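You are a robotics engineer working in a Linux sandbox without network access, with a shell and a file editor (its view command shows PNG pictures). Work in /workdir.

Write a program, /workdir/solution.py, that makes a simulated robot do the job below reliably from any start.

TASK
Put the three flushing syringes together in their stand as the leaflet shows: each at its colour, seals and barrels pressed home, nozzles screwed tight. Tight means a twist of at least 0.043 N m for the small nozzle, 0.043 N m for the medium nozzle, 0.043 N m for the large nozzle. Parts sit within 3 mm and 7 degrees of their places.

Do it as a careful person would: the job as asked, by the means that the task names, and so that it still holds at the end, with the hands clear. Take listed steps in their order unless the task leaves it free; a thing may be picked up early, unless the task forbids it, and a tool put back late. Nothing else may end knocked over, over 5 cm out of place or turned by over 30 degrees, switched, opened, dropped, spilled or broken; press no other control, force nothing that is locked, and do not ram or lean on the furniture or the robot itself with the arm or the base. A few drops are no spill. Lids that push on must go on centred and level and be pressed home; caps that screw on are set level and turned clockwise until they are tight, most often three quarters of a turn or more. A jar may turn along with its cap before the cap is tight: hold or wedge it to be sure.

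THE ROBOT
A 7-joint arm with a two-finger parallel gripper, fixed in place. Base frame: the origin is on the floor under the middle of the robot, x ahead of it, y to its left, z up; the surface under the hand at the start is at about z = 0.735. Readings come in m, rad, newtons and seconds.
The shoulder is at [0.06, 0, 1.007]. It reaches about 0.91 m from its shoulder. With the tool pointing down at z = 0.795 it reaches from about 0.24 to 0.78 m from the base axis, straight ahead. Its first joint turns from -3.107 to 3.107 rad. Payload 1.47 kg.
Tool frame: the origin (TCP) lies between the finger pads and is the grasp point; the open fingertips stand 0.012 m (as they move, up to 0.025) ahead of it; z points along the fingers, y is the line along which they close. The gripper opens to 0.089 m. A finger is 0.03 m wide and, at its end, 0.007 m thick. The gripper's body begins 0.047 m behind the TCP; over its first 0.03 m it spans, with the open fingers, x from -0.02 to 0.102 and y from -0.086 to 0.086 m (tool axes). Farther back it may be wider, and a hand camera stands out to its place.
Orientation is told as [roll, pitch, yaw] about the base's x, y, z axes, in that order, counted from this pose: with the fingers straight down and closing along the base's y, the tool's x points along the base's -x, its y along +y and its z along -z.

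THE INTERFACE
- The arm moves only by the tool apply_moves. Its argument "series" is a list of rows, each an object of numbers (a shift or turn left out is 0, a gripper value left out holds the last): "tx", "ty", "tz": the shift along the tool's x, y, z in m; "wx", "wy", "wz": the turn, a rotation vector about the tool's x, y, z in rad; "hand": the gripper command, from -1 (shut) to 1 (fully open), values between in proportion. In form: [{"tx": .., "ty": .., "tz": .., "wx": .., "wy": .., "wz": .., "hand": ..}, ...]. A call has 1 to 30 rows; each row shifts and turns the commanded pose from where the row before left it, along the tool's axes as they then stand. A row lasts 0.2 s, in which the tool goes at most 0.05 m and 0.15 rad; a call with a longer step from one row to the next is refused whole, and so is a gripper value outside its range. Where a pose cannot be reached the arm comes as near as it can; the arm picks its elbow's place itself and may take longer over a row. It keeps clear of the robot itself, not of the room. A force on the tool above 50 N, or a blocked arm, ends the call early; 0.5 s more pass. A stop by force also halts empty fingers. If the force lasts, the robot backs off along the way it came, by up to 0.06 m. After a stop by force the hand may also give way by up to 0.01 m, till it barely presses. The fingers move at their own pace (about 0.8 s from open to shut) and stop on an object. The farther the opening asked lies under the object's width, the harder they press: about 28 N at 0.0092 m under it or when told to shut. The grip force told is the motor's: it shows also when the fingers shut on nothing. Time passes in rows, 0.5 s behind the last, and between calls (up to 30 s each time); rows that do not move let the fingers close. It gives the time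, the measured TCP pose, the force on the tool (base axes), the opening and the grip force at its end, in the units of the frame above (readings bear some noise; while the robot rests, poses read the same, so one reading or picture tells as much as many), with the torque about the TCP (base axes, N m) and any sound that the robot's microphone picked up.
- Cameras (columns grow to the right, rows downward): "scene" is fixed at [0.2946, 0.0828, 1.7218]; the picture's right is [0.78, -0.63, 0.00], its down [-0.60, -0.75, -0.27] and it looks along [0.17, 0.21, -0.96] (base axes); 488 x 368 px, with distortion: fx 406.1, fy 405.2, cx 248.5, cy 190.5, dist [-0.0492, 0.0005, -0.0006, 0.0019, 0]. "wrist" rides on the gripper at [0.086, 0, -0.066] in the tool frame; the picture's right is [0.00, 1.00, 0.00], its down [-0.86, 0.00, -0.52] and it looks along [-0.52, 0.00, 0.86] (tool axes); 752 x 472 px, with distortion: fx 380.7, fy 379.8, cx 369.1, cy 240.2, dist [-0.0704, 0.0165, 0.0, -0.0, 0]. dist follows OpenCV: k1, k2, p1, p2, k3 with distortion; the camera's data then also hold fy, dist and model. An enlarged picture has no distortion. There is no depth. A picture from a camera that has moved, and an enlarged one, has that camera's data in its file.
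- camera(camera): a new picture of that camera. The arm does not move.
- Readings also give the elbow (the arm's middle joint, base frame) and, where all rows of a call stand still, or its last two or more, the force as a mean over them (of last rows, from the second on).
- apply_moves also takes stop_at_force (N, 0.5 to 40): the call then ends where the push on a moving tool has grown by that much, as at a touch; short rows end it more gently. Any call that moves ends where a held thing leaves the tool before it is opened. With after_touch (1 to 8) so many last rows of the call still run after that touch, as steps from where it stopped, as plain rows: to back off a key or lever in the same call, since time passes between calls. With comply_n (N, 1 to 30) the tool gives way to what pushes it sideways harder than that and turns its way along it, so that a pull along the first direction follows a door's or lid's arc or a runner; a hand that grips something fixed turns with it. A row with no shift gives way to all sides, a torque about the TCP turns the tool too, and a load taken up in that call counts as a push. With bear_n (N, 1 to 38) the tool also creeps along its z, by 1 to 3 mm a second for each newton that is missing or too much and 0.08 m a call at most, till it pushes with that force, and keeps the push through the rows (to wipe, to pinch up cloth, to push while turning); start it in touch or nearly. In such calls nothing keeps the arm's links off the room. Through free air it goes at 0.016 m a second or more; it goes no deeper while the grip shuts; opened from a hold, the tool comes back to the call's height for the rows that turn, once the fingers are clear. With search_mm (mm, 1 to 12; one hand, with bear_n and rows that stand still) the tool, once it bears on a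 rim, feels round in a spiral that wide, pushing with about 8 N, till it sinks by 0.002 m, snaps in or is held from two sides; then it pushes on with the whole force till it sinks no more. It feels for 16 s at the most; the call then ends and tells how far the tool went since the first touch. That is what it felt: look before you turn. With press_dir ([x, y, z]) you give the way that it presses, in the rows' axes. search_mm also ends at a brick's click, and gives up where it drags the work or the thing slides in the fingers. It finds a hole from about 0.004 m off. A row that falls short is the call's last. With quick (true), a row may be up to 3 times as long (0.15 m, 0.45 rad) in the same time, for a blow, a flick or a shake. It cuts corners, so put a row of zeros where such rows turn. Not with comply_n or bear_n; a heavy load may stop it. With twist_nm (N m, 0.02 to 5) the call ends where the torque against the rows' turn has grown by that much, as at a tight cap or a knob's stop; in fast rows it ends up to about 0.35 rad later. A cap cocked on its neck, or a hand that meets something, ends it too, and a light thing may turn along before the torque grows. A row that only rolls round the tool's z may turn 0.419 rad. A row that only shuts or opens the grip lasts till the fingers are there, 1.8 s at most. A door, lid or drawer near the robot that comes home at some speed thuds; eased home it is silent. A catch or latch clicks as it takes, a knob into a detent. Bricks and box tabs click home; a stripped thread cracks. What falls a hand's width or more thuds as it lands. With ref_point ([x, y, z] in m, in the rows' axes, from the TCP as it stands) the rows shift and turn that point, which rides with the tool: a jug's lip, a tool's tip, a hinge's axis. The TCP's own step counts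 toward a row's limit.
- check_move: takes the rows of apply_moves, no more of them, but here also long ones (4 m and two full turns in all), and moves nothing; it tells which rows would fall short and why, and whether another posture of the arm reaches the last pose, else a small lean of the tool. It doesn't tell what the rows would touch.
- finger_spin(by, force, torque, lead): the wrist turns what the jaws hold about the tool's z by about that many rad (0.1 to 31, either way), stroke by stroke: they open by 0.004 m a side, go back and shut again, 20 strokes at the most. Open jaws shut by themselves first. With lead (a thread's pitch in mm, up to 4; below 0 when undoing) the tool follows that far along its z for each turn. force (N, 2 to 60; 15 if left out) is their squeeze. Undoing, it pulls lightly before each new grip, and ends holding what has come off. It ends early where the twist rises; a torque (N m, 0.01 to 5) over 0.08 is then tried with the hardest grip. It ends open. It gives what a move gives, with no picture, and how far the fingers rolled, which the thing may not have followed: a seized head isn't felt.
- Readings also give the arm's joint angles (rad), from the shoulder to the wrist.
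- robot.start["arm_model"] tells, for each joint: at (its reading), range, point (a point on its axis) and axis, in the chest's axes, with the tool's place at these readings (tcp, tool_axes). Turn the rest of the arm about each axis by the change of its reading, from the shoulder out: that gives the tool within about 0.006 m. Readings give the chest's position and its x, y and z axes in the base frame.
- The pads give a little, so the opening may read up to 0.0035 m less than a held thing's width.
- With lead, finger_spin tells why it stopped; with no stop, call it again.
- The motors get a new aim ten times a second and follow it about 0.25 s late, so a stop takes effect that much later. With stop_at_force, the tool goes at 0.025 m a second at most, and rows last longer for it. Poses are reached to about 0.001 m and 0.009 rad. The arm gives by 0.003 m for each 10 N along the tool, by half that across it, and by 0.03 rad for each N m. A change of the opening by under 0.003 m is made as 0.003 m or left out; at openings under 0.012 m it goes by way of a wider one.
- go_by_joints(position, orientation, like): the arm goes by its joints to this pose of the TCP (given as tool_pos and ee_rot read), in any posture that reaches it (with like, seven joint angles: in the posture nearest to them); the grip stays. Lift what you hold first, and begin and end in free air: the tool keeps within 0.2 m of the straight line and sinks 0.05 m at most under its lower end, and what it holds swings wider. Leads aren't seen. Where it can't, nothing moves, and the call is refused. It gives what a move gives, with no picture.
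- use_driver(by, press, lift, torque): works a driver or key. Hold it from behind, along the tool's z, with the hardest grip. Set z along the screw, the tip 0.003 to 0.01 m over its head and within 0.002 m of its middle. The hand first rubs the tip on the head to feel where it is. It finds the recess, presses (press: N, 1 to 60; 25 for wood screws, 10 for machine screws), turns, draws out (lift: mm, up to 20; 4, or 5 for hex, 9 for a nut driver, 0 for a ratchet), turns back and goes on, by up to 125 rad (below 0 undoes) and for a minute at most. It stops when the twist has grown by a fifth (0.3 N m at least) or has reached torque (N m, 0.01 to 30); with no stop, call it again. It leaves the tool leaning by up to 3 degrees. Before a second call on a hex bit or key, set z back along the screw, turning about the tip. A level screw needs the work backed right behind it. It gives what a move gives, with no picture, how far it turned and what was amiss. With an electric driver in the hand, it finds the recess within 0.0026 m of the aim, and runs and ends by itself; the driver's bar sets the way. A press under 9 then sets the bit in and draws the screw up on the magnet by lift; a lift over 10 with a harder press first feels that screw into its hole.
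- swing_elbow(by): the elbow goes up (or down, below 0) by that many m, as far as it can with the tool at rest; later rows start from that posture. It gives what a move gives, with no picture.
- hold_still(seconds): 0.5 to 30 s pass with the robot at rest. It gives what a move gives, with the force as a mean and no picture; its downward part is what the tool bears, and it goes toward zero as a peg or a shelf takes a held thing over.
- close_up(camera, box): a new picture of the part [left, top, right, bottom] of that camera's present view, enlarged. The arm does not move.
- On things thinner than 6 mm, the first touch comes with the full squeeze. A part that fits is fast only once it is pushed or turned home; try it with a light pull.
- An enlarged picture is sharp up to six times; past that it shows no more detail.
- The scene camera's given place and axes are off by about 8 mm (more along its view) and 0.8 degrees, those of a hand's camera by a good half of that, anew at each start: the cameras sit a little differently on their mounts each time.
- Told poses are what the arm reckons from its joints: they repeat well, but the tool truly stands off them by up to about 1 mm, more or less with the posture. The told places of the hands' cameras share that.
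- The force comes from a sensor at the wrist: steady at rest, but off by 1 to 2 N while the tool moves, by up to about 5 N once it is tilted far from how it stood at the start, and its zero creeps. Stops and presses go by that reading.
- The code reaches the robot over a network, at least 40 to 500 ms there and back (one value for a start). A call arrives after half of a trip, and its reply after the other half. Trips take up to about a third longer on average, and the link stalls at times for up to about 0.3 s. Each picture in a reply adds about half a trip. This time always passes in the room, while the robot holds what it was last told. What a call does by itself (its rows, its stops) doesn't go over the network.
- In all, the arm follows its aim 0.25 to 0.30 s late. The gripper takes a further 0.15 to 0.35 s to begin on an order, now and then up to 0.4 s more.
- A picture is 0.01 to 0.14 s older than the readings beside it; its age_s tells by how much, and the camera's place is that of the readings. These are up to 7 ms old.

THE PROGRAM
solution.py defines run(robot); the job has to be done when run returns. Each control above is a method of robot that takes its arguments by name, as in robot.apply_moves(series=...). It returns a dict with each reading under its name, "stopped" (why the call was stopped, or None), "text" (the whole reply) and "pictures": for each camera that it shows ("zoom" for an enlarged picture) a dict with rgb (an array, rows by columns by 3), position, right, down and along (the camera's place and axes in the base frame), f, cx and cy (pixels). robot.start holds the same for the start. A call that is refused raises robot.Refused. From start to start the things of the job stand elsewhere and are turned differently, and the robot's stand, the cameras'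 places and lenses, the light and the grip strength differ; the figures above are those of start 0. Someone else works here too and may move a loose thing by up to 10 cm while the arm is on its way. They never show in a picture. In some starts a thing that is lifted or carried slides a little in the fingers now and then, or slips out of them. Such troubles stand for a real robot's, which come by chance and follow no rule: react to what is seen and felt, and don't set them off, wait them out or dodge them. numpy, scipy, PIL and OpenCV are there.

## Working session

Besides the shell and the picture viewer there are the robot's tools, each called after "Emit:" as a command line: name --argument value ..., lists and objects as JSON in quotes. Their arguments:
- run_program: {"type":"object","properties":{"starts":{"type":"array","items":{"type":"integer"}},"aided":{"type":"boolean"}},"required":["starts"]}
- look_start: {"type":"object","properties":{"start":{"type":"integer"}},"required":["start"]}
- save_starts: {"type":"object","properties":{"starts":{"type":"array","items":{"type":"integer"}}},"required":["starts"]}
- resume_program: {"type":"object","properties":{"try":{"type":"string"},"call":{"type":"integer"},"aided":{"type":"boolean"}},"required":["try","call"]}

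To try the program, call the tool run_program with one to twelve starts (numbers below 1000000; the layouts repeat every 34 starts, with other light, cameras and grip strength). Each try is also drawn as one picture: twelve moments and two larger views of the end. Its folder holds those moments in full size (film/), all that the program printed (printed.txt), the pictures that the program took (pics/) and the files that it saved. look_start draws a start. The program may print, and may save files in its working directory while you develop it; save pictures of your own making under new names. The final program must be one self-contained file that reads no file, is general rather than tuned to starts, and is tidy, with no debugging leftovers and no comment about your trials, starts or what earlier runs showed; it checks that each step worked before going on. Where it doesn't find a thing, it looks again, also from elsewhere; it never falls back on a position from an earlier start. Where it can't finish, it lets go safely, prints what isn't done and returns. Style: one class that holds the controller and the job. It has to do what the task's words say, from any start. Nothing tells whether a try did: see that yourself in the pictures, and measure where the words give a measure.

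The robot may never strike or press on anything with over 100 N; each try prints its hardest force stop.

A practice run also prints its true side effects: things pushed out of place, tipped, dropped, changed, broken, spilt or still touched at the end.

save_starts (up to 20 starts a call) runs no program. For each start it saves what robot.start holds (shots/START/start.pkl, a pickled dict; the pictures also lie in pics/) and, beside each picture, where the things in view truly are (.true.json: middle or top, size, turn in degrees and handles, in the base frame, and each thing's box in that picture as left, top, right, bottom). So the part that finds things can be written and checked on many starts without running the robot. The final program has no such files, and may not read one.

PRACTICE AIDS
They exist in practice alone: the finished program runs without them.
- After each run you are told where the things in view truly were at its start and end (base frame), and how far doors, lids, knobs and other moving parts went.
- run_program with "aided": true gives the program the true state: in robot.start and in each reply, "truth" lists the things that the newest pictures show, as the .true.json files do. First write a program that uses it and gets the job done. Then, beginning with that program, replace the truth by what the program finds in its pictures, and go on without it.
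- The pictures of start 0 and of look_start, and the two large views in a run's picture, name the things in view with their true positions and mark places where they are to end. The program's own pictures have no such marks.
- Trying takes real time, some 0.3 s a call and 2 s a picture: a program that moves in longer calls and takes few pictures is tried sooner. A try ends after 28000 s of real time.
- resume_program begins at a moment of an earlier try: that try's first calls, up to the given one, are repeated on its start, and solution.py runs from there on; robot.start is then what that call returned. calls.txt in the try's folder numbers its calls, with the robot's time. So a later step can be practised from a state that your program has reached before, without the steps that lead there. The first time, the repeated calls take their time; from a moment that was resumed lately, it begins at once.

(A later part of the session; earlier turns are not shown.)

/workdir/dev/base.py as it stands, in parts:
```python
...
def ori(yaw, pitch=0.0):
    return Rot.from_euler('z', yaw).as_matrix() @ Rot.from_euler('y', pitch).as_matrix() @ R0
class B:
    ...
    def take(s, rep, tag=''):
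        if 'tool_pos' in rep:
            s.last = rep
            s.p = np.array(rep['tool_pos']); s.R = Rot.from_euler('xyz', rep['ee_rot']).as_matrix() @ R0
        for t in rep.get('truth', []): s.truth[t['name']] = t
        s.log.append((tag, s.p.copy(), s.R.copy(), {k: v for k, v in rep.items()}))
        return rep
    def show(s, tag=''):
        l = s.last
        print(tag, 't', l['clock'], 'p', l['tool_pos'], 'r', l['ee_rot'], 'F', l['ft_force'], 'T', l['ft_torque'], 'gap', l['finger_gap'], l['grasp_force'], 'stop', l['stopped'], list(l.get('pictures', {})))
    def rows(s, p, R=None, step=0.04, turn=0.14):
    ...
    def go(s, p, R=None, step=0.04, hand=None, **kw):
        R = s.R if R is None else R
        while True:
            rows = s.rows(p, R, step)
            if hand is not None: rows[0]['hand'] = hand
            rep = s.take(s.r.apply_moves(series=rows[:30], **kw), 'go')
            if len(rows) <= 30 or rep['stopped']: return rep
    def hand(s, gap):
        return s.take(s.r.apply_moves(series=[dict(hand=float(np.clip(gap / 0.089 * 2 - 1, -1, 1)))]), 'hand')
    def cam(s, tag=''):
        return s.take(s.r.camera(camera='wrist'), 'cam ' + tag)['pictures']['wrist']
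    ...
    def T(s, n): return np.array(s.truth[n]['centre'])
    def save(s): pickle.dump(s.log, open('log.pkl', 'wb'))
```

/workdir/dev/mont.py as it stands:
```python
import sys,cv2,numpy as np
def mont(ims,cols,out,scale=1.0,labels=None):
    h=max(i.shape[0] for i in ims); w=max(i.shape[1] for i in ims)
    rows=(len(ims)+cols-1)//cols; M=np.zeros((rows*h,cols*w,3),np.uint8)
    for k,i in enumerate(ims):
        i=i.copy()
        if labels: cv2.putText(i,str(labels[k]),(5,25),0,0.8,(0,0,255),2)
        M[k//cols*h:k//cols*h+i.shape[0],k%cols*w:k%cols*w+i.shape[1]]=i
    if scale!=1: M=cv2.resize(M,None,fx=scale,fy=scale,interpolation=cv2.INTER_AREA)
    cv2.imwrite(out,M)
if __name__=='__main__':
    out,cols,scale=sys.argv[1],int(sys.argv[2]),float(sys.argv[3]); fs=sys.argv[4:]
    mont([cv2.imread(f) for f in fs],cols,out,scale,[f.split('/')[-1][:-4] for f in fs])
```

View /workdir/pics/a.png

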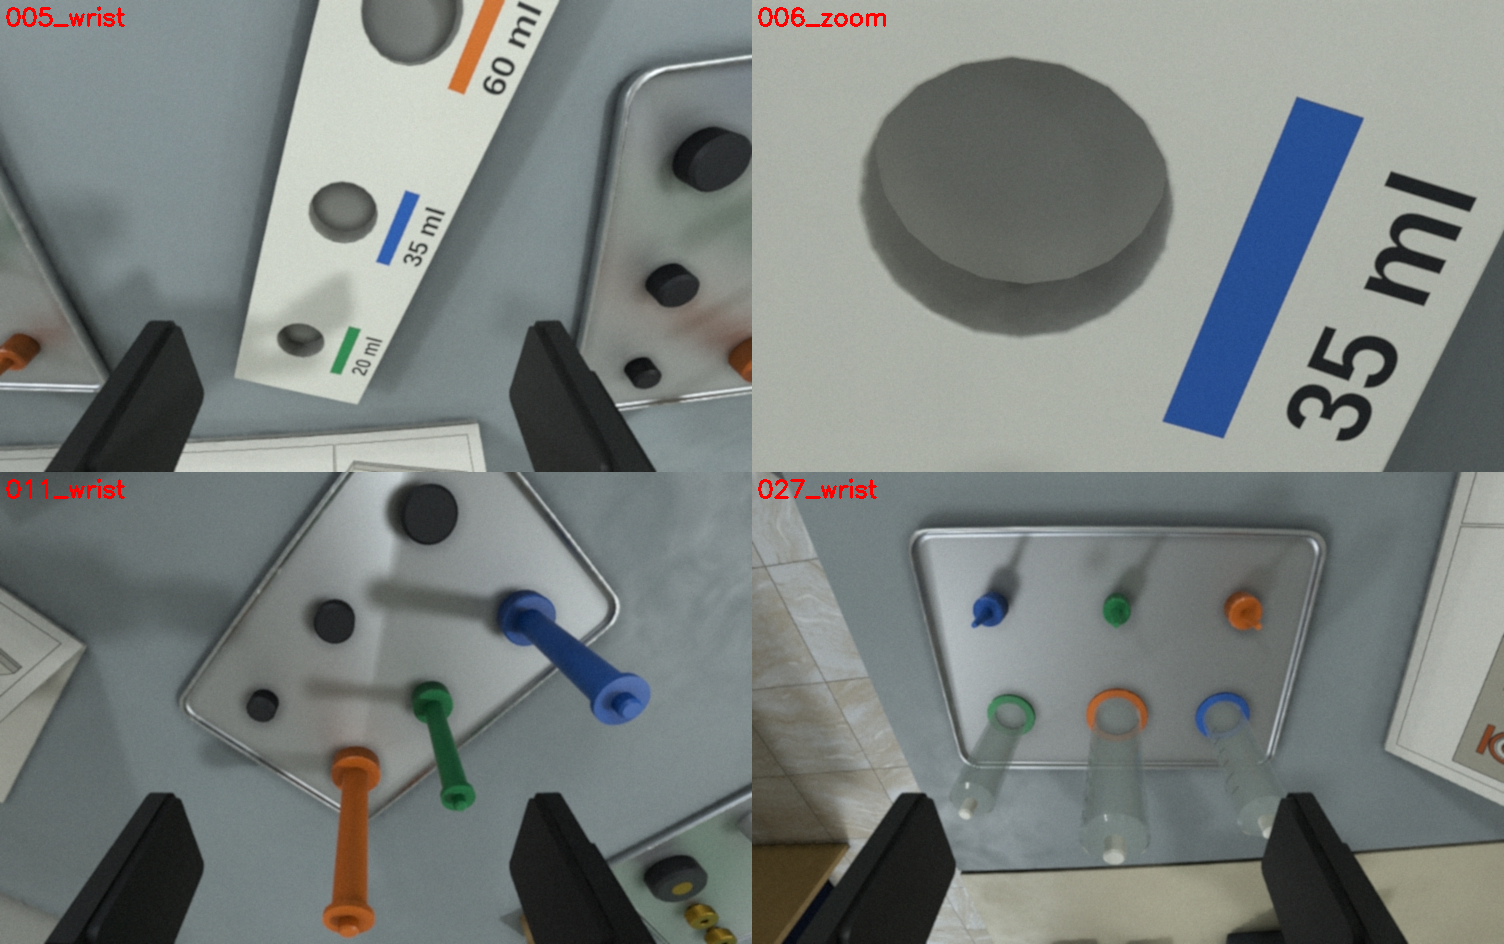

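View /workdir/pics/b.png

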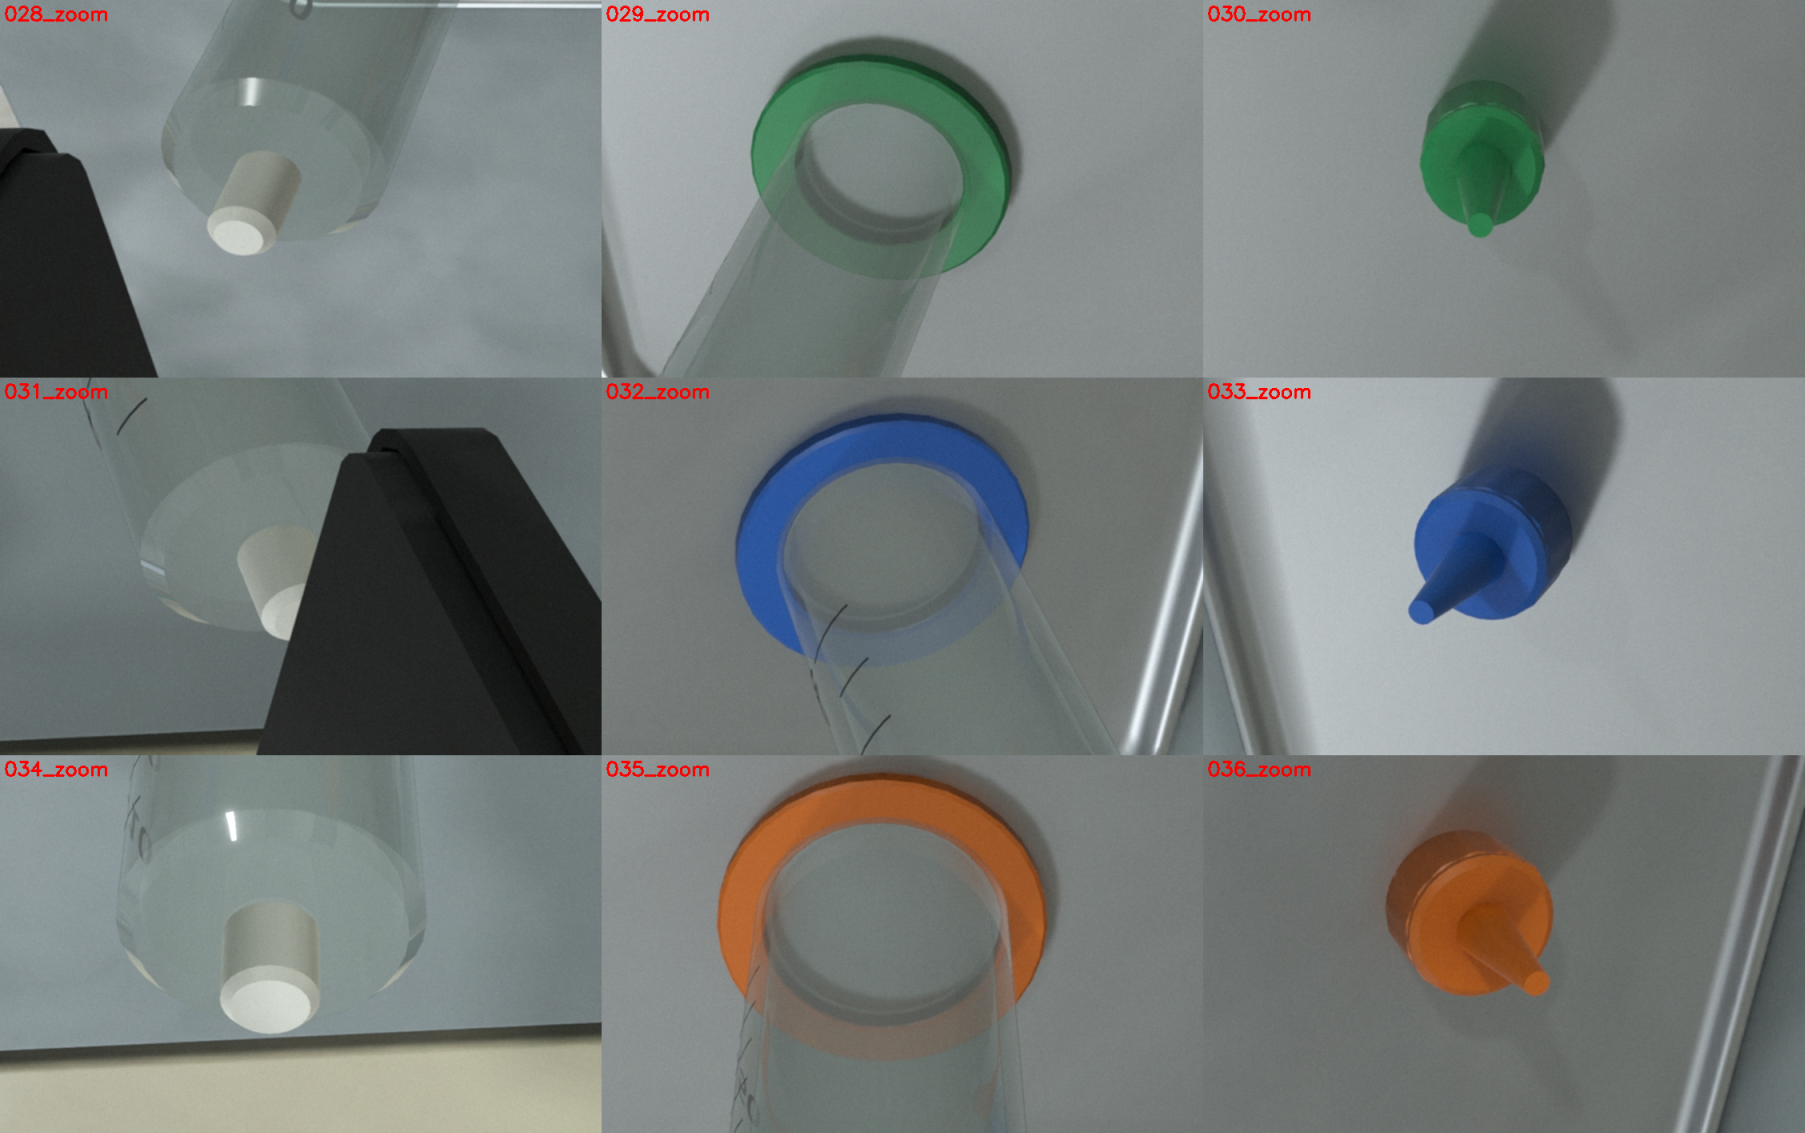

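View /workdir/pics/c.png

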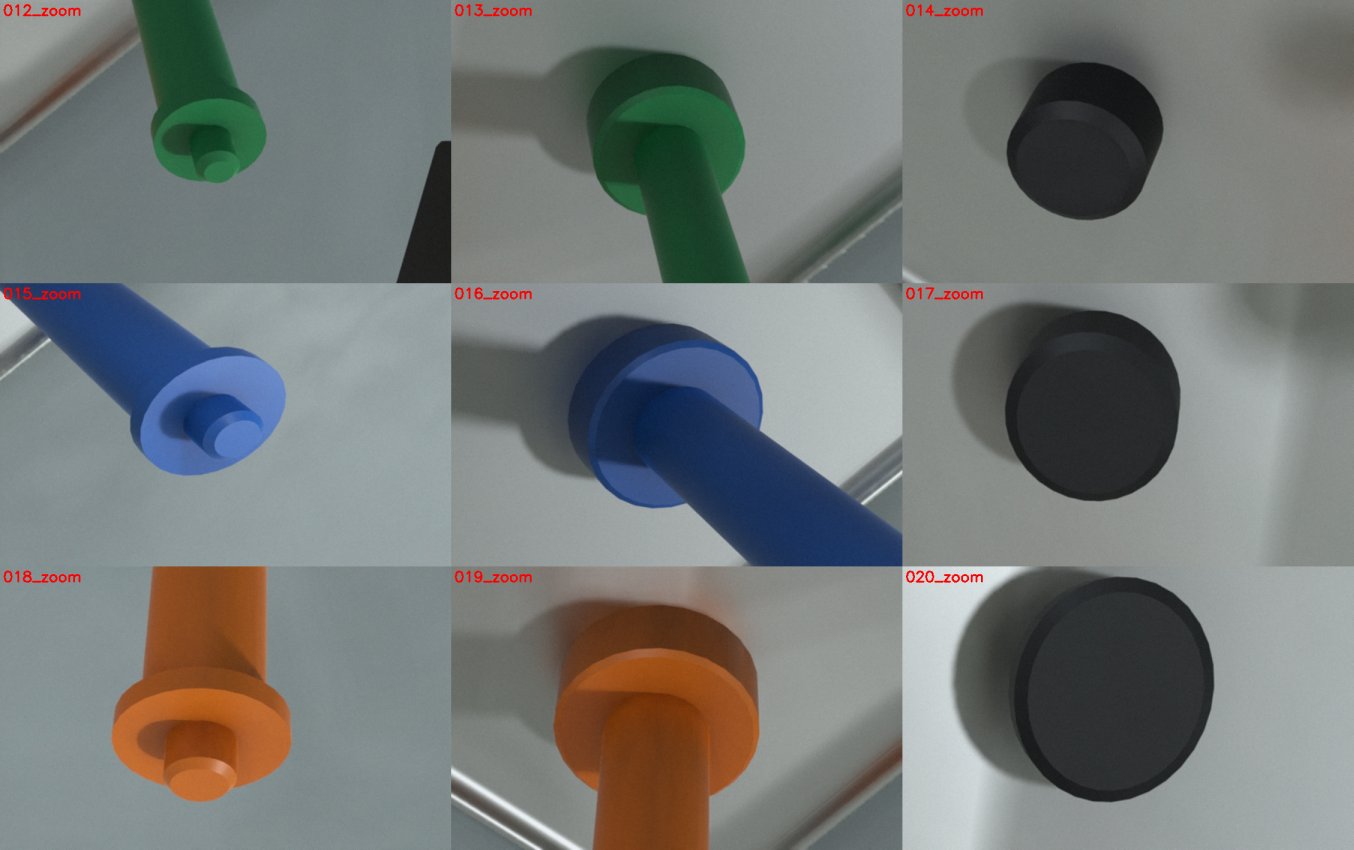

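```bash
cd /workdir && cat > dev/e2.py <<'EOF'
def run(robot):
    b = B(robot)
    try:
        st = b.T('syringe stand'); az = np.arctan2(st[1], st[0] - 0.06)
        b.go([st[0], st[1], 0.95], ori(az - 1.5)); b.show()
        def mv(rows, **k):
            r = b.take(robot.apply_moves(series=rows, **k)); b.show(str(rows[0]) + 'x%d' % len(rows)); print('    ', r['joint angles']); return r
        for i in range(3): mv([{}])
        for i in range(6): mv([dict(tx=0.0003)])
        for i in range(4): mv([dict(tx=-0.001)])
        for i in range(4): mv([dict(wz=0.003)])
        for i in range(4): mv([dict(wx=0.003)])
        for i in range(4):
            mv([dict(tz=0.04)] * 2); mv([dict(tz=-0.04)] * 2)
        mv([dict(tz=0.04)] * 2 + [{}] * 3); mv([dict(tz=-0.04)] * 2 + [{}] * 3)
        for i in range(3):
            p = b.cam(); print(p['position'], p['right'], p['down'], p['along'], b.R.T @ (p['position'] - b.p), b.R.T @ p['right'], b.R.T @ p['along'])
            r = b.take(robot.hold_still(seconds=0.5)); b.show('hold')
        print(r['text'])
        for g in (0.06, 0.04, 0.03, 0.02, 0.01, 0.0):
            b.hand(g); b.show('hand %g' % g); b.cam()
        print(robot.check_move(series=[dict(wz=3.0)]))
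        print(robot.check_move(series=[dict(tx=1.0)]))
    finally:
        b.save()
EOF
cat dev/base.py dev/e2.py > solution.py
```

```text
(no output)
```

Emit:
run_program --starts '[0]' --aided true

```text
start 0: the program ran to its end; ended at 54 s after 52 calls; force stops 0; side effects: none; picture: runs/004_start0/film.png
truly, at the start (base frame, m): syringe stand middle [0.441, 0.338, 0.745], turned -158.0 degrees; small plunger middle [0.303, 0.555, 0.789], turned -41.0 degrees; medium plunger middle [0.254, 0.498, 0.795], turned -41.0 degrees; large plunger middle [0.352, 0.612, 0.801], turned -41.0 degrees; small seal middle [0.412, 0.559, 0.745], turned -41.0 degrees; small barrel middle [0.6, 0.075, 0.788], turned -49.0 degrees; small nozzle middle [0.606, 0.183, 0.758], turned -49.0 degrees; medium seal middle [0.363, 0.503, 0.745], turned -41.0 degrees; medium barrel middle [0.714, 0.173, 0.793], turned -49.0 degrees; medium nozzle middle [0.549, 0.135, 0.758], turned -49.0 degrees; large seal middle [0.315, 0.446, 0.745], turned -41.0 degrees; large barrel middle [0.657, 0.124, 0.8], turned -49.0 degrees; large nozzle middle [0.663, 0.232, 0.758], turned -49.0 degrees; plunger tray middle [0.333, 0.529, 0.739], turned -41.0 degrees
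truly, at the end (base frame, m): syringe stand middle [0.441, 0.338, 0.745], turned -158.0 degrees; small plunger middle [0.303, 0.555, 0.789], turned -41.0 degrees; medium plunger middle [0.254, 0.498, 0.795], turned -41.0 degrees; large plunger middle [0.352, 0.612, 0.801], turned -41.0 degrees; small barrel middle [0.6, 0.075, 0.788], turned -49.0 degrees; small nozzle middle [0.606, 0.183, 0.758], turned -49.0 degrees; medium barrel middle [0.714, 0.173, 0.793], turned -49.0 degrees; medium nozzle middle [0.549, 0.135, 0.758], turned -49.0 degrees; large seal middle [0.315, 0.446, 0.745], turned -41.0 degrees; large barrel middle [0.657, 0.124, 0.8], turned -49.0 degrees; large nozzle middle [0.663, 0.232, 0.758], turned -49.0 degrees; plunger tray middle [0.333, 0.529, 0.739], turned -41.0 degrees; barrel tray middle [0.632, 0.153, 0.739], turned -49.0 degrees; leaflet middle [0.743, 0.449, 0.868], turned -42.0 degrees
 reaches the last pose from here)', 'would fall short': 'row 1 (row 1: the arm is stretched; short by 0.494 m and 0.0 rad; no clear posture reaches the last pose from here)', 'truth': [{'name': 'syringe stand', 'centre': [0.441, 0.338, 0.745], 'size': [0.26, 0.08, 0.02], 'yaw': -158.0, 'tilt': 0, 'foot_top_z': [0.735, 0.755]}, {'name': 'small plunger', 'centre': [0.303, 0.555, 0.789], 'size': [0.026, 0.026, 0.1], 'yaw': -41.0, 'tilt': 0, 'foot_top_z': [0.739, 0.839]}, {'name': 'medium plunger', 'centre': [0.254, 0.498, 0.795], 'size': [0.03, 0.03, 0.111], 'yaw': -41.0, 'tilt': 0, 'foot_top_z': [0.739, 0.85]}, {'name': 'large plunger', 'centre': [0.352, 0.612, 0.801], 'size': [0.035, 0.035, 0.125], 'yaw': -41.0, 'tilt': 0, 'foot_top_z': [0.739, 0.864]}, {'name': 'small seal', 'centre': [0.412, 0.559, 0.745], 'size': [0.019, 0.019, 0.013], 'yaw': -41.0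, 'tilt': 0, 'foot_top_z': [0.739, 0.752]}, {'name': 'small barrel', 'centre': [0.6, 0.075, 0.788], 'size': [0.033, 0.033, 0.097], 'yaw': -49.0, 'tilt': 0, 'foot_top_z': [0.739, 0.836]}, {'name': 'small nozzle', 'centre': [0.606, 0.183, 0.758], 'size': [0.016, 0.016, 0.038], 'yaw': -49.0, 'tilt': 0, 'foot_top_z': [0.739, 0.777]}, {'name': 'medium seal', 'centre': [0.363, 0.503, 0.745], 'size': [0.023, 0.023, 0.013], 'yaw': -41.0, 'tilt': 0, 'foot_top_z': [0.739, 0.752]}, {'name': 'medium barrel', 'centre': [0.714, 0.173, 0.793], 'size': [0.037, 0.037, 0.108], 'yaw': -49.0, 'tilt': 0, 'foot_top_z': [0.739, 0.847]}, {'name': 'medium nozzle', 'centre': [0.549, 0.135, 0.758], 'size': [0.018, 0.018, 0.038], 'yaw': -49.0, 'tilt': 0, 'foot_top_z': [0.739, 0.777]}, {'name': 'large seal', 'centre': [0.315, 0.446, 0.745], 'size': [0.028, 0.028, 0.013], 'yaw': -41.0, 'tilt': 0, 'foot_top_z': [0.739, 0.752]}, {'name': 'large barrel', 'centre': [0.657, 0.124, 0.8], 'size': [0.042, 0.042, 0.122], 'yaw': -49.0, 'tilt': 0, 'foot_top_z': [0.739, 0.861]}, {'name': 'large nozzle', 'centre': [0.663, 0.232, 0.758], 'size': [0.019, 0.019, 0.038], 'yaw': -49.0, 'tilt': 0, 'foot_top_z': [0.739, 0.777]}, {'name': 'plunger tray', 'centre': [0.333, 0.529, 0.739], 'size': [0.17, 0.24, 0.008], 'yaw': -41.0, 'tilt': 0, 'foot_top_z': [0.735, 0.743]}, {'name': 'barrel tray', 'centre': [0.632, 0.153, 0.739], 'size': [0.17, 0.24, 0.008], 'yaw': -49.0, 'tilt': 0, 'foot_top_z': [0.735, 0.743]}, {'name': 'leaflet', 'centre': [0.743, 0.449, 0.868], 'size': [0.42, 0.193, 0.265], 'yaw': -42.0, 'tilt': 0, 'foot_top_z': [0.735, 1.0]}], 'pictures': {}}
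```

```bash
cd /workdir; cut -c1-330 runs/004_start0/printed.txt; P=runs/004_start0/pics; ls $P; python3 dev/mont.py pics/a.png 3 0.7 $(ls $P/*wrist.png | tail -6)
```

```text
 t 2.3 p [0.4414, 0.3376, 0.95] r [-0.002, 0.002, -0.775] F [-0.1, 0.2, 0.0] T [0.0, -0.02, 0.01] gap 0.0888 0.1 stop None []
{}x1 t 3.3 p [0.4411, 0.3373, 0.9503] r [0.0, 0.002, -0.775] F [-0.2, 0.0, 0.2] T [-0.01, -0.04, 0.0] gap 0.0888 0.1 stop None []
     [0.92, 0.147, -0.206, 1.915, 0.035, 1.084, -1.67]
{}x1 t 4.3 p [0.4411, 0.3373, 0.9502] r [0.0, 0.002, -0.775] F [-0.3, -0.2, 0.0] T [0.03, -0.06, 0.0] gap 0.0888 0.1 stop None []
     [0.92, 0.148, -0.206, 1.915, 0.035, 1.084, -1.67]
{}x1 t 5.3 p [0.4411, 0.3373, 0.9503] r [0.0, 0.002, -0.775] F [-0.2, -0.1, -0.1] T [0.01, -0.03, 0.0] gap 0.0888 0.0 stop None []
     [0.92, 0.148, -0.206, 1.915, 0.035, 1.084, -1.67]
{'tx': 0.0003}x1 t 6.3 p [0.4411, 0.3373, 0.9503] r [0.0, 0.002, -0.775] F [-0.5, 0.2, 0.0] T [-0.03, -0.07, 0.0] gap 0.0888 0.0 stop None []
     [0.92, 0.148, -0.206, 1.915, 0.035, 1.084, -1.67]
{'tx': 0.0003}x1 t 7.3 p [0.4404, 0.3378, 0.9502] r [0.0, 0.002, -0.773] F [0.2, 0.0, -0.1] T [-0.01, 0.02, 0.0] gap 0.0888 0.1 stop None []
     [0.92, 0.147, -0.206, 1.915, 0.035, 1.082, -1.667]
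{'tx': 0.0003}x1 t 8.3 p [0.4405, 0.3377, 0.9503] r [0.0, 0.002, -0.773] F [-0.1, 0.1, 0.2] T [-0.01, -0.02, 0.0] gap 0.0888 0.1 stop None []
     [0.92, 0.147, -0.206, 1.915, 0.035, 1.082, -1.667]
{'tx': 0.0003}x1 t 9.3 p [0.4405, 0.3377, 0.9502] r [0.0, 0.002, -0.773] F [-0.3, 0.2, 0.1] T [-0.04, -0.05, 0.0] gap 0.0888 0.1 stop None []
     [0.92, 0.147, -0.206, 1.915, 0.035, 1.082, -1.667]
{'tx': 0.0003}x1 t 10.3 p [0.4398, 0.3387, 0.9503] r [0.0, 0.002, -0.773] F [0.0, 0.1, 0.1] T [-0.02, 0.0, 0.0] gap 0.0888 0.1 stop None []
     [0.922, 0.147, -0.204, 1.916, 0.035, 1.082, -1.665]
{'tx': 0.0003}x1 t 11.3 p [0.4398, 0.3386, 0.9504] r [0.0, 0.002, -0.773] F [-0.2, -0.1, 0.2] T [0.01, -0.03, 0.0] gap 0.0888 0.0 stop None []
     [0.922, 0.147, -0.204, 1.916, 0.035, 1.082, -1.665]
{'tx': -0.001}x1 t 12.5 p [0.4404, 0.3378, 0.9504] r [0.0, 0.002, -0.773] F [0.0, 0.3, 0.2] T [-0.05, -0.01, 0.0] gap 0.0888 0.2 stop None []
     [0.92, 0.147, -0.206, 1.915, 0.035, 1.082, -1.669]
{'tx': -0.001}x1 t 13.5 p [0.4413, 0.3371, 0.9503] r [0.0, 0.002, -0.775] F [-0.1, 0.6, 0.3] T [-0.09, -0.02, 0.0] gap 0.0888 0.0 stop None []
     [0.918, 0.148, -0.206, 1.915, 0.037, 1.084, -1.67]
{'tx': -0.001}x1 t 14.5 p [0.4422, 0.3365, 0.9504] r [0.0, 0.002, -0.775] F [-0.1, 0.1, -0.1] T [-0.03, -0.01, -0.01] gap 0.0888 0.0 stop None []
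     [0.916, 0.148, -0.208, 1.913, 0.037, 1.084, -1.672]
{'tx': -0.001}x1 t 15.5 p [0.4429, 0.3359, 0.9501] r [0.0, 0.002, -0.773] F [-0.2, 0.1, -0.2] T [-0.03, -0.03, 0.0] gap 0.0888 0.0 stop None []
     [0.916, 0.148, -0.208, 1.913, 0.037, 1.084, -1.674]
{'wz': 0.003}x1 t 16.4 p [0.4429, 0.336, 0.9501] r [0.0, 0.002, -0.773] F [-0.2, 0.2, -0.2] T [-0.05, -0.03, 0.0] gap 0.0888 0.0 stop None []
     [0.916, 0.148, -0.208, 1.913, 0.037, 1.084, -1.674]
{'wz': 0.003}x1 t 17.5 p [0.4429, 0.336, 0.9501] r [0.0, 0.002, -0.784] F [0.1, 0.0, 0.3] T [-0.01, 0.01, 0.0] gap 0.0888 0.0 stop None []
     [0.916, 0.148, -0.208, 1.913, 0.037, 1.084, -1.665]
{'wz': 0.003}x1 t 18.5 p [0.4429, 0.336, 0.9501] r [0.0, 0.002, -0.782] F [-0.2, 0.0, -0.2] T [0.0, -0.03, 0.0] gap 0.0888 0.0 stop None []
     [0.916, 0.148, -0.208, 1.913, 0.037, 1.084, -1.665]
{'wz': 0.003}x1 t 19.5 p [0.4429, 0.336, 0.9501] r [0.0, 0.002, -0.782] F [-0.2, -0.1, 0.2] T [0.01, -0.03, 0.0] gap 0.0888 0.0 stop None []
     [0.916, 0.148, -0.208, 1.913, 0.037, 1.084, -1.665]
{'wx': 0.003}x1 t 20.5 p [0.4429, 0.336, 0.9501] r [0.0, 0.002, -0.782] F [0.1, 0.1, 0.1] T [-0.02, 0.01, 0.0] gap 0.0888 0.1 stop None []
     [0.916, 0.148, -0.208, 1.913, 0.037, 1.084, -1.665]
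{'wx': 0.003}x1 t 21.5 p [0.443, 0.3361, 0.9499] r [-0.008, 0.0, -0.792] F [0.2, 0.2, 0.1] T [-0.03, 0.02, 0.0] gap 0.0888 0.1 stop None []
     [0.916, 0.155, -0.208, 1.902, 0.035, 1.094, -1.656]
{'wx': 0.003}x1 t 22.5 p [0.443, 0.3361, 0.9501] r [-0.009, 0.0, -0.791] F [0.5, 0.3, 0.2] T [-0.06, 0.07, 0.0] gap 0.0888 0.2 stop None []
     [0.916, 0.155, -0.208, 1.902, 0.035, 1.096, -1.656]
{'wx': 0.003}x1 t 23.5 p [0.443, 0.3361, 0.9501] r [-0.009, 0.0, -0.791] F [-0.1, 0.1, -0.2] T [-0.02, -0.02, 0.0] gap 0.0888 0.0 stop None []
     [0.916, 0.155, -0.208, 1.902, 0.037, 1.096, -1.656]
{'tz': 0.04}x2 t 24.7 p [0.4427, 0.3355, 0.8706] r [-0.009, 0.0, -0.791] F [0.3, -0.1, 0.2] T [0.01, 0.03, 0.01] gap 0.0888 0.0 stop None []
     [0.895, 0.251, -0.185, 2.019, 0.059, 0.885, -1.674]
{'tz': -0.04}x2 t 25.9 p [0.4422, 0.3351, 0.9496] r [-0.009, 0.0, -0.791] F [-0.1, 0.1, 0.2] T [-0.02, -0.02, 0.0] gap 0.0888 0.0 stop None []
     [0.887, 0.152, -0.176, 1.908, 0.03, 1.093, -1.653]
{'tz': 0.04}x2 t 27.1 p [0.4429, 0.3355, 0.8705] r [-0.009, 0.0, -0.792] F [0.3, -0.2, 0.5] T [0.03, 0.03, 0.01] gap 0.0888 0.1 stop None []
     [0.953, 0.255, -0.246, 2.019, 0.08, 0.885, -1.688]
{'tz': -0.04}x2 t 28.3 p [0.4422, 0.3356, 0.949] r [-0.012, -0.001, -0.791] F [-0.1, -0.1, -0.4] T [0.0, -0.02, -0.01] gap 0.0888 0.0 stop None []
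     [0.944, 0.157, -0.237, 1.904, 0.038, 1.096, -1.66]
{'tz': 0.04}x2 t 29.6 p [0.4421, 0.335, 0.8696] r [-0.012, -0.001, -0.791] F [-0.1, 0.1, -0.3] T [-0.01, -0.02, 0.0] gap 0.0888 0.1 stop None []
     [0.922, 0.255, -0.213, 2.019, 0.066, 0.887, -1.677]
{'tz': -0.04}x2 t 30.8 p [0.4425, 0.3357, 0.9499] r [-0.011, -0.001, -0.791] F [0.4, -0.2, -0.1] T [0.03, 0.07, 0.0] gap 0.0888 0.1 stop None []
     [0.913, 0.155, -0.202, 1.904, 0.033, 1.096, -1.655]
{'tz': 0.04}x2 t 32.2 p [0.4419, 0.3343, 0.8702] r [-0.012, 0.0, -0.791] F [0.0, -0.4, 0.3] T [0.05, 0.01, 0.0] gap 0.0888 0.1 stop None []
     [0.944, 0.253, -0.237, 2.021, 0.075, 0.888, -1.684]
{'tz': -0.04}x2 t 33.4 p [0.4422, 0.3354, 0.9502] r [-0.011, -0.001, -0.791] F [-0.3, 0.1, -0.2] T [-0.02, -0.03, 0.0] gap 0.0888 0.1 stop None []
     [0.935, 0.154, -0.227, 1.904, 0.037, 1.096, -1.658]
{'tz': 0.04}x5 t 35.2 p [0.442, 0.3352, 0.8702] r [-0.011, -0.001, -0.791] F [0.1, -0.1, 0.3] T [0.02, 0.02, 0.0] gap 0.0888 0.1 stop None []
     [0.913, 0.253, -0.204, 2.021, 0.063, 0.887, -1.676]
{'tz': -0.04}x5 t 37.0 p [0.4434, 0.3359, 0.9507] r [-0.011, -0.001, -0.791] F [0.3, 0.3, 0.1] T [-0.05, 0.04, 0.0] gap 0.0888 0.0 stop None []
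     [0.904, 0.157, -0.194, 1.899, 0.031, 1.1, -1.655]
[0.3832 0.3992 1.0175] [ 0.7094  0.7047 -0.0116] [ 0.607  -0.6026  0.5181] [ 0.3582 -0.3746 -0.8552] [ 0.08727175  0.00096696 -0.06690199] [2.28960661e-03 9.99989705e-01 5.98087452e-04] [-5.17369222e-01  7.19539089e-04  8.55761655e-01]
hold t 38.7 p [0.4434, 0.3359, 0.9506] r [-0.011, -0.001, -0.791] F [-0.1, 0.0, 0.1] T [0.0, -0.02, 0.0] gap 0.0888 0.1 stop None []
[0.3832 0.3992 1.0175] [ 0.7094  0.7047 -0.0115] [ 0.607  -0.6026  0.5181] [ 0.3582 -0.3745 -0.8552] [ 0.08727165  0.00096586 -0.06700198] [2.28950661e-03 9.99988605e-01 4.98093552e-04] [-5.17298116e-01  7.89847514e-04  8.55760811e-01]
hold t 40.4 p [0.4434, 0.3359, 0.9505] r [-0.011, -0.001, -0.791] F [0.0, 0.2, 0.0] T [-0.03, -0.01, 0.0] gap 0.0888 0.0 stop None []
[0.3832 0.3992 1.0175] [ 0.7094  0.7047 -0.0115] [ 0.607  -0.6026  0.5181] [ 0.3582 -0.3745 -0.8552] [ 0.08727155  0.00096476 -0.06710198] [2.28950661e-03 9.99988605e-01 4.98093552e-04] [-5.17298116e-01  7.89847514e-04  8.55760811e-01]
hold t 42.1 p [0.4434, 0.3359, 0.9505] r [-0.011, -0.001, -0.791] F [0.1, 0.1, 0.1] T [-0.01, 0.01, 0.0] gap 0.0888 0.0 stop None []
clock: 42.1
tool_pos: [0.4434, 0.3359, 0.9505]
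ee_rot: [-0.011, -0.001, -0.791]
ft_force: [0.1, 0.1, 0.1]
mean force: [0.05, 0.11, 0.13]
ft_torque: [-0.01, 0.01, 0.0]
finger_gap: 0.0888
grasp_force: 0.0
joint angles: [0.904, 0.157, -0.194, 1.899, 0.031, 1.1, -1.655]
elbow: [0.1281, 0.0702, 1.288]
chest position: [0.0002, -0.0, 1.0069]
chest axes: [[1.0, 0.0, 0.0], [0.0, 1.0, 0.0], [0.0, 0.0, 1.0]]
hand 0.06 t 43.7 p [0.4434, 0.3359, 0.9505] r [-0.011, -0.001, -0.791] F [-0.1, 0.2, 0.1] T [-0.02, -0.01, 0.01] gap 0.0601 0.0 stop None []
hand 0.04 t 45.9 p [0.4434, 0.3359, 0.9505] r [-0.011, -0.001, -0.791] F [0.1, 0.2, 0.1] T [-0.02, 0.01, 0.0] gap 0.0399 0.0 stop None []
hand 0.03 t 47.7 p [0.4434, 0.3359, 0.9505] r [-0.011, -0.001, -0.791] F [0.1, -0.1, 0.2] T [0.01, 0.0, 0.0] gap 0.03 0.0 stop None []
hand 0.02 t 49.5 p [0.4434, 0.3359, 0.9505] r [-0.011, -0.001, -0.791] F [-0.1, 0.1, 0.1] T [-0.02, -0.02, 0.0] gap 0.0199 0.0 stop None []
hand 0.01 t 51.4 p [0.4434, 0.3359, 0.9505] r [-0.011, -0.001, -0.791] F [0.1, 0.2, 0.1] T [-0.01, 0.01, 0.0] gap 0.0101 0.0 stop None []
hand 0 t 53.0 p [0.4434, 0.3359, 0.9505] r [-0.011, -0.001, -0.791] F [0.1, 0.1, 0.2] T [-0.01, 0.01, 0.0] gap 0.0 22.3 stop None []
{'stopped': None, 'text': 'every row is in reach', 'every row is in reach': '', 'truth': [{'name': 'syringe stand', 'centre': [0.441, 0.338, 0.745], 'size': [0.26, 0.08, 0.02], 'yaw': -158.0, 'tilt': 0, 'foot_top_z': [0.735, 0.755]}, {'name': 'small plunger', 'centre': [0.303, 0.555, 0.789], 'size': [0.026, 0.026, 0.1], 'yaw': -
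{'stopped': None, 'text': 'would fall short: row 1 (row 1: the arm is stretched; short by 0.494 m and 0.0 rad; no clear posture reaches the last pose from here)', 'would fall short': 'row 1 (row 1: the arm is stretched; short by 0.494 m and 0.0 rad; no clear posture reaches the last pose from here)', 'truth': [{'name': 'syringe 
000_scene.json
000_scene.png
000_wrist.json
000_wrist.png
039_wrist.json
039_wrist.png
042_wrist.json
042_wrist.png
044_wrist.json
044_wrist.png
048_wrist.json
048_wrist.png
050_wrist.json
050_wrist.png
052_wrist.json
052_wrist.png
055_wrist.json
055_wrist.png
057_wrist.json
057_wrist.png
059_wrist.json
059_wrist.png
```

View /workdir/pics/a.png

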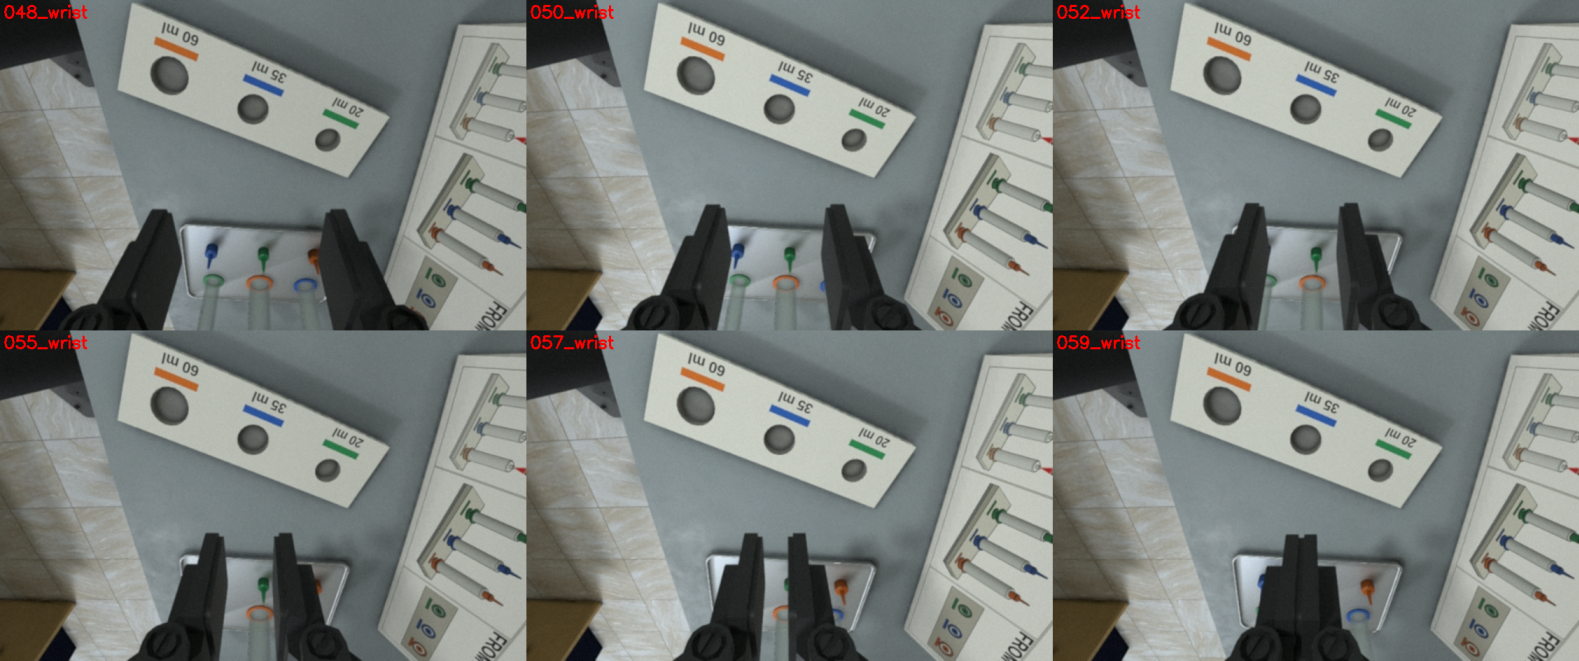

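```bash
cd /workdir && cat > dev/e3.py <<'EOF'
def run(robot):
    b = B(robot)
    rng = np.random.default_rng(0)
    try:
        st = b.T('syringe stand'); az = np.arctan2(st[1], st[0] - 0.06)
        b.go([b.p[0], b.p[1], 1.06]); b.go([st[0], st[1], 1.06], ori(az - 1.0))
        def view(target, yaw, z, back, pitch=0, tag=''):
            d = np.array([np.cos(yaw), np.sin(yaw), 0])
            b.go([*(target + d * back)[:2], z], ori(yaw, pitch)); b.cam(tag)
        for dy in (1.0, 1.8, 2.6, 3.4, 4.2, 5.0, 5.8):
            view(st, az - dy, 0.96, 0.04, tag='stand')
            view(st, az - dy, 0.89, 0.0, tag='stand')
            b.go(b.p + [0, 0, 0.07])
        for dy in (5.0, 4.2): view(st, az - dy, 0.96, 0.04, tag='stand')
        view(st, az - 4.2, 0.89, 0.0, tag='stand')
        for row in [dict(tx=0.0003)] * 4 + [dict(ty=0.002), dict(ty=-0.002), dict(tz=0.002), dict(tz=-0.002), dict(tz=0.01), dict(tz=-0.01), dict(tz=0.04), dict(tz=-0.04)]:
            b.take(robot.apply_moves(series=[row])); b.cam('small')
    finally:
        b.save()
EOF
cat dev/base.py dev/e3.py > solution.py
```

```text
(no output)
```

Emit:
run_program --starts '[0,1]' --aided true

```text
start 0: the program ran to its end; ended at 65 s after 67 calls; force stops 0; side effects: none; picture: runs/005_start0/film.png
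truly, at the start (base frame, m): syringe stand middle [0.441, 0.338, 0.745], turned -158.0 degrees; small plunger middle [0.303, 0.555, 0.789], turned -41.0 degrees; medium plunger middle [0.254, 0.498, 0.795], turned -41.0 degrees; large plunger middle [0.352, 0.612, 0.801], turned -41.0 degrees; small seal middle [0.412, 0.559, 0.745], turned -41.0 degrees; small barrel middle [0.6, 0.075, 0.788], turned -49.0 degrees; small nozzle middle [0.606, 0.183, 0.758], turned -49.0 degrees; medium seal middle [0.363, 0.503, 0.745], turned -41.0 degrees; medium barrel middle [0.714, 0.173, 0.793], turned -49.0 degrees; medium nozzle middle [0.549, 0.135, 0.758], turned -49.0 degrees; large seal middle [0.315, 0.446, 0.745], turned -41.0 degrees; large barrel middle [0.657, 0.124, 0.8], turned -49.0 degrees; large nozzle middle [0.663, 0.232, 0.758], turned -49.0 degrees; plunger tray middle [0.333, 0.529, 0.739], turned -41.0 degrees
truly, at the end (base frame, m): syringe stand middle [0.441, 0.338, 0.745], turned -158.0 degrees; small plunger middle [0.303, 0.555, 0.789], turned -41.0 degrees; medium plunger middle [0.254, 0.498, 0.795], turned -41.0 degrees; large plunger middle [0.352, 0.612, 0.801], turned -41.0 degrees; small seal middle [0.412, 0.559, 0.745], turned -41.0 degrees; small barrel middle [0.6, 0.075, 0.788], turned -49.0 degrees; small nozzle middle [0.606, 0.183, 0.758], turned -49.0 degrees; medium seal middle [0.363, 0.503, 0.745], turned -41.0 degrees; medium barrel middle [0.714, 0.173, 0.793], turned -49.0 degrees; medium nozzle middle [0.549, 0.135, 0.758], turned -49.0 degrees; large seal middle [0.315, 0.446, 0.745], turned -41.0 degrees; large barrel middle [0.657, 0.124, 0.8], turned -49.0 degrees; large nozzle middle [0.663, 0.232, 0.758],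 turned -49.0 degrees; plunger tray middle [0.333, 0.529, 0.739], turned -41.0 degrees; barrel tray middle [0.632, 0.153, 0.739], turned -49.0 degrees; leaflet middle [0.743, 0.449, 0.868], turned -42.0 degrees

start 1: the program ran to its end; ended at 75 s after 67 calls; force stops 0; side effects: none; picture: runs/005_start1/film.png
truly, at the start (base frame, m): syringe stand middle [0.479, 0.263, 0.745], turned 114.0 degrees; small plunger middle [0.212, 0.446, 0.789], turned -22.0 degrees; medium plunger middle [0.184, 0.376, 0.795], turned -22.0 degrees; large plunger middle [0.24, 0.515, 0.801], turned -22.0 degrees; small seal middle [0.314, 0.486, 0.745], turned -22.0 degrees; small barrel middle [0.642, 0.007, 0.788], turned -40.0 degrees; small nozzle middle [0.63, 0.114, 0.758], turned -40.0 degrees; medium seal middle [0.286, 0.416, 0.745], turned -22.0 degrees; medium barrel middle [0.738, 0.122, 0.793], turned -40.0 degrees; medium nozzle middle [0.582, 0.057, 0.758], turned -40.0 degrees; large seal middle [0.258, 0.346, 0.745], turned -22.0 degrees; large barrel middle [0.69, 0.064, 0.8], turned -40.0 degrees; large nozzle middle [0.678, 0.172, 0.758], turned -40.0 degrees; barrel tray middle [0.661, 0.089, 0.739], turned -40.0 degrees
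truly, at the end (base frame, m): syringe stand middle [0.479, 0.263, 0.745], turned 114.0 degrees; small plunger middle [0.212, 0.446, 0.789], turned -22.0 degrees; medium plunger middle [0.184, 0.376, 0.795], turned -22.0 degrees; large plunger middle [0.24, 0.515, 0.801], turned -22.0 degrees; small seal middle [0.314, 0.486, 0.745], turned -22.0 degrees; small barrel middle [0.642, 0.007, 0.788], turned -40.0 degrees; small nozzle middle [0.63, 0.114, 0.758], turned -40.0 degrees; medium seal middle [0.286, 0.416, 0.745], turned -22.0 degrees; medium barrel middle [0.738, 0.122, 0.793], turned -40.0 degrees; medium nozzle middle [0.582, 0.057, 0.758], turned -40.0 degrees; large seal middle [0.258, 0.346, 0.745], turned -22.0 degrees; large barrel middle [0.69, 0.064, 0.8], turned -40.0 degrees; large nozzle middle [0.678, 0.172, 0.758], turned -40.0 degrees; leaflet middle [0.675, 0.479, 0.868], turned -35.0 degrees; barrel tray middle [0.661, 0.089, 0.739], turned -40.0 degrees; plunger tray middle [0.249, 0.431, 0.739], turned -22.0 degrees
```

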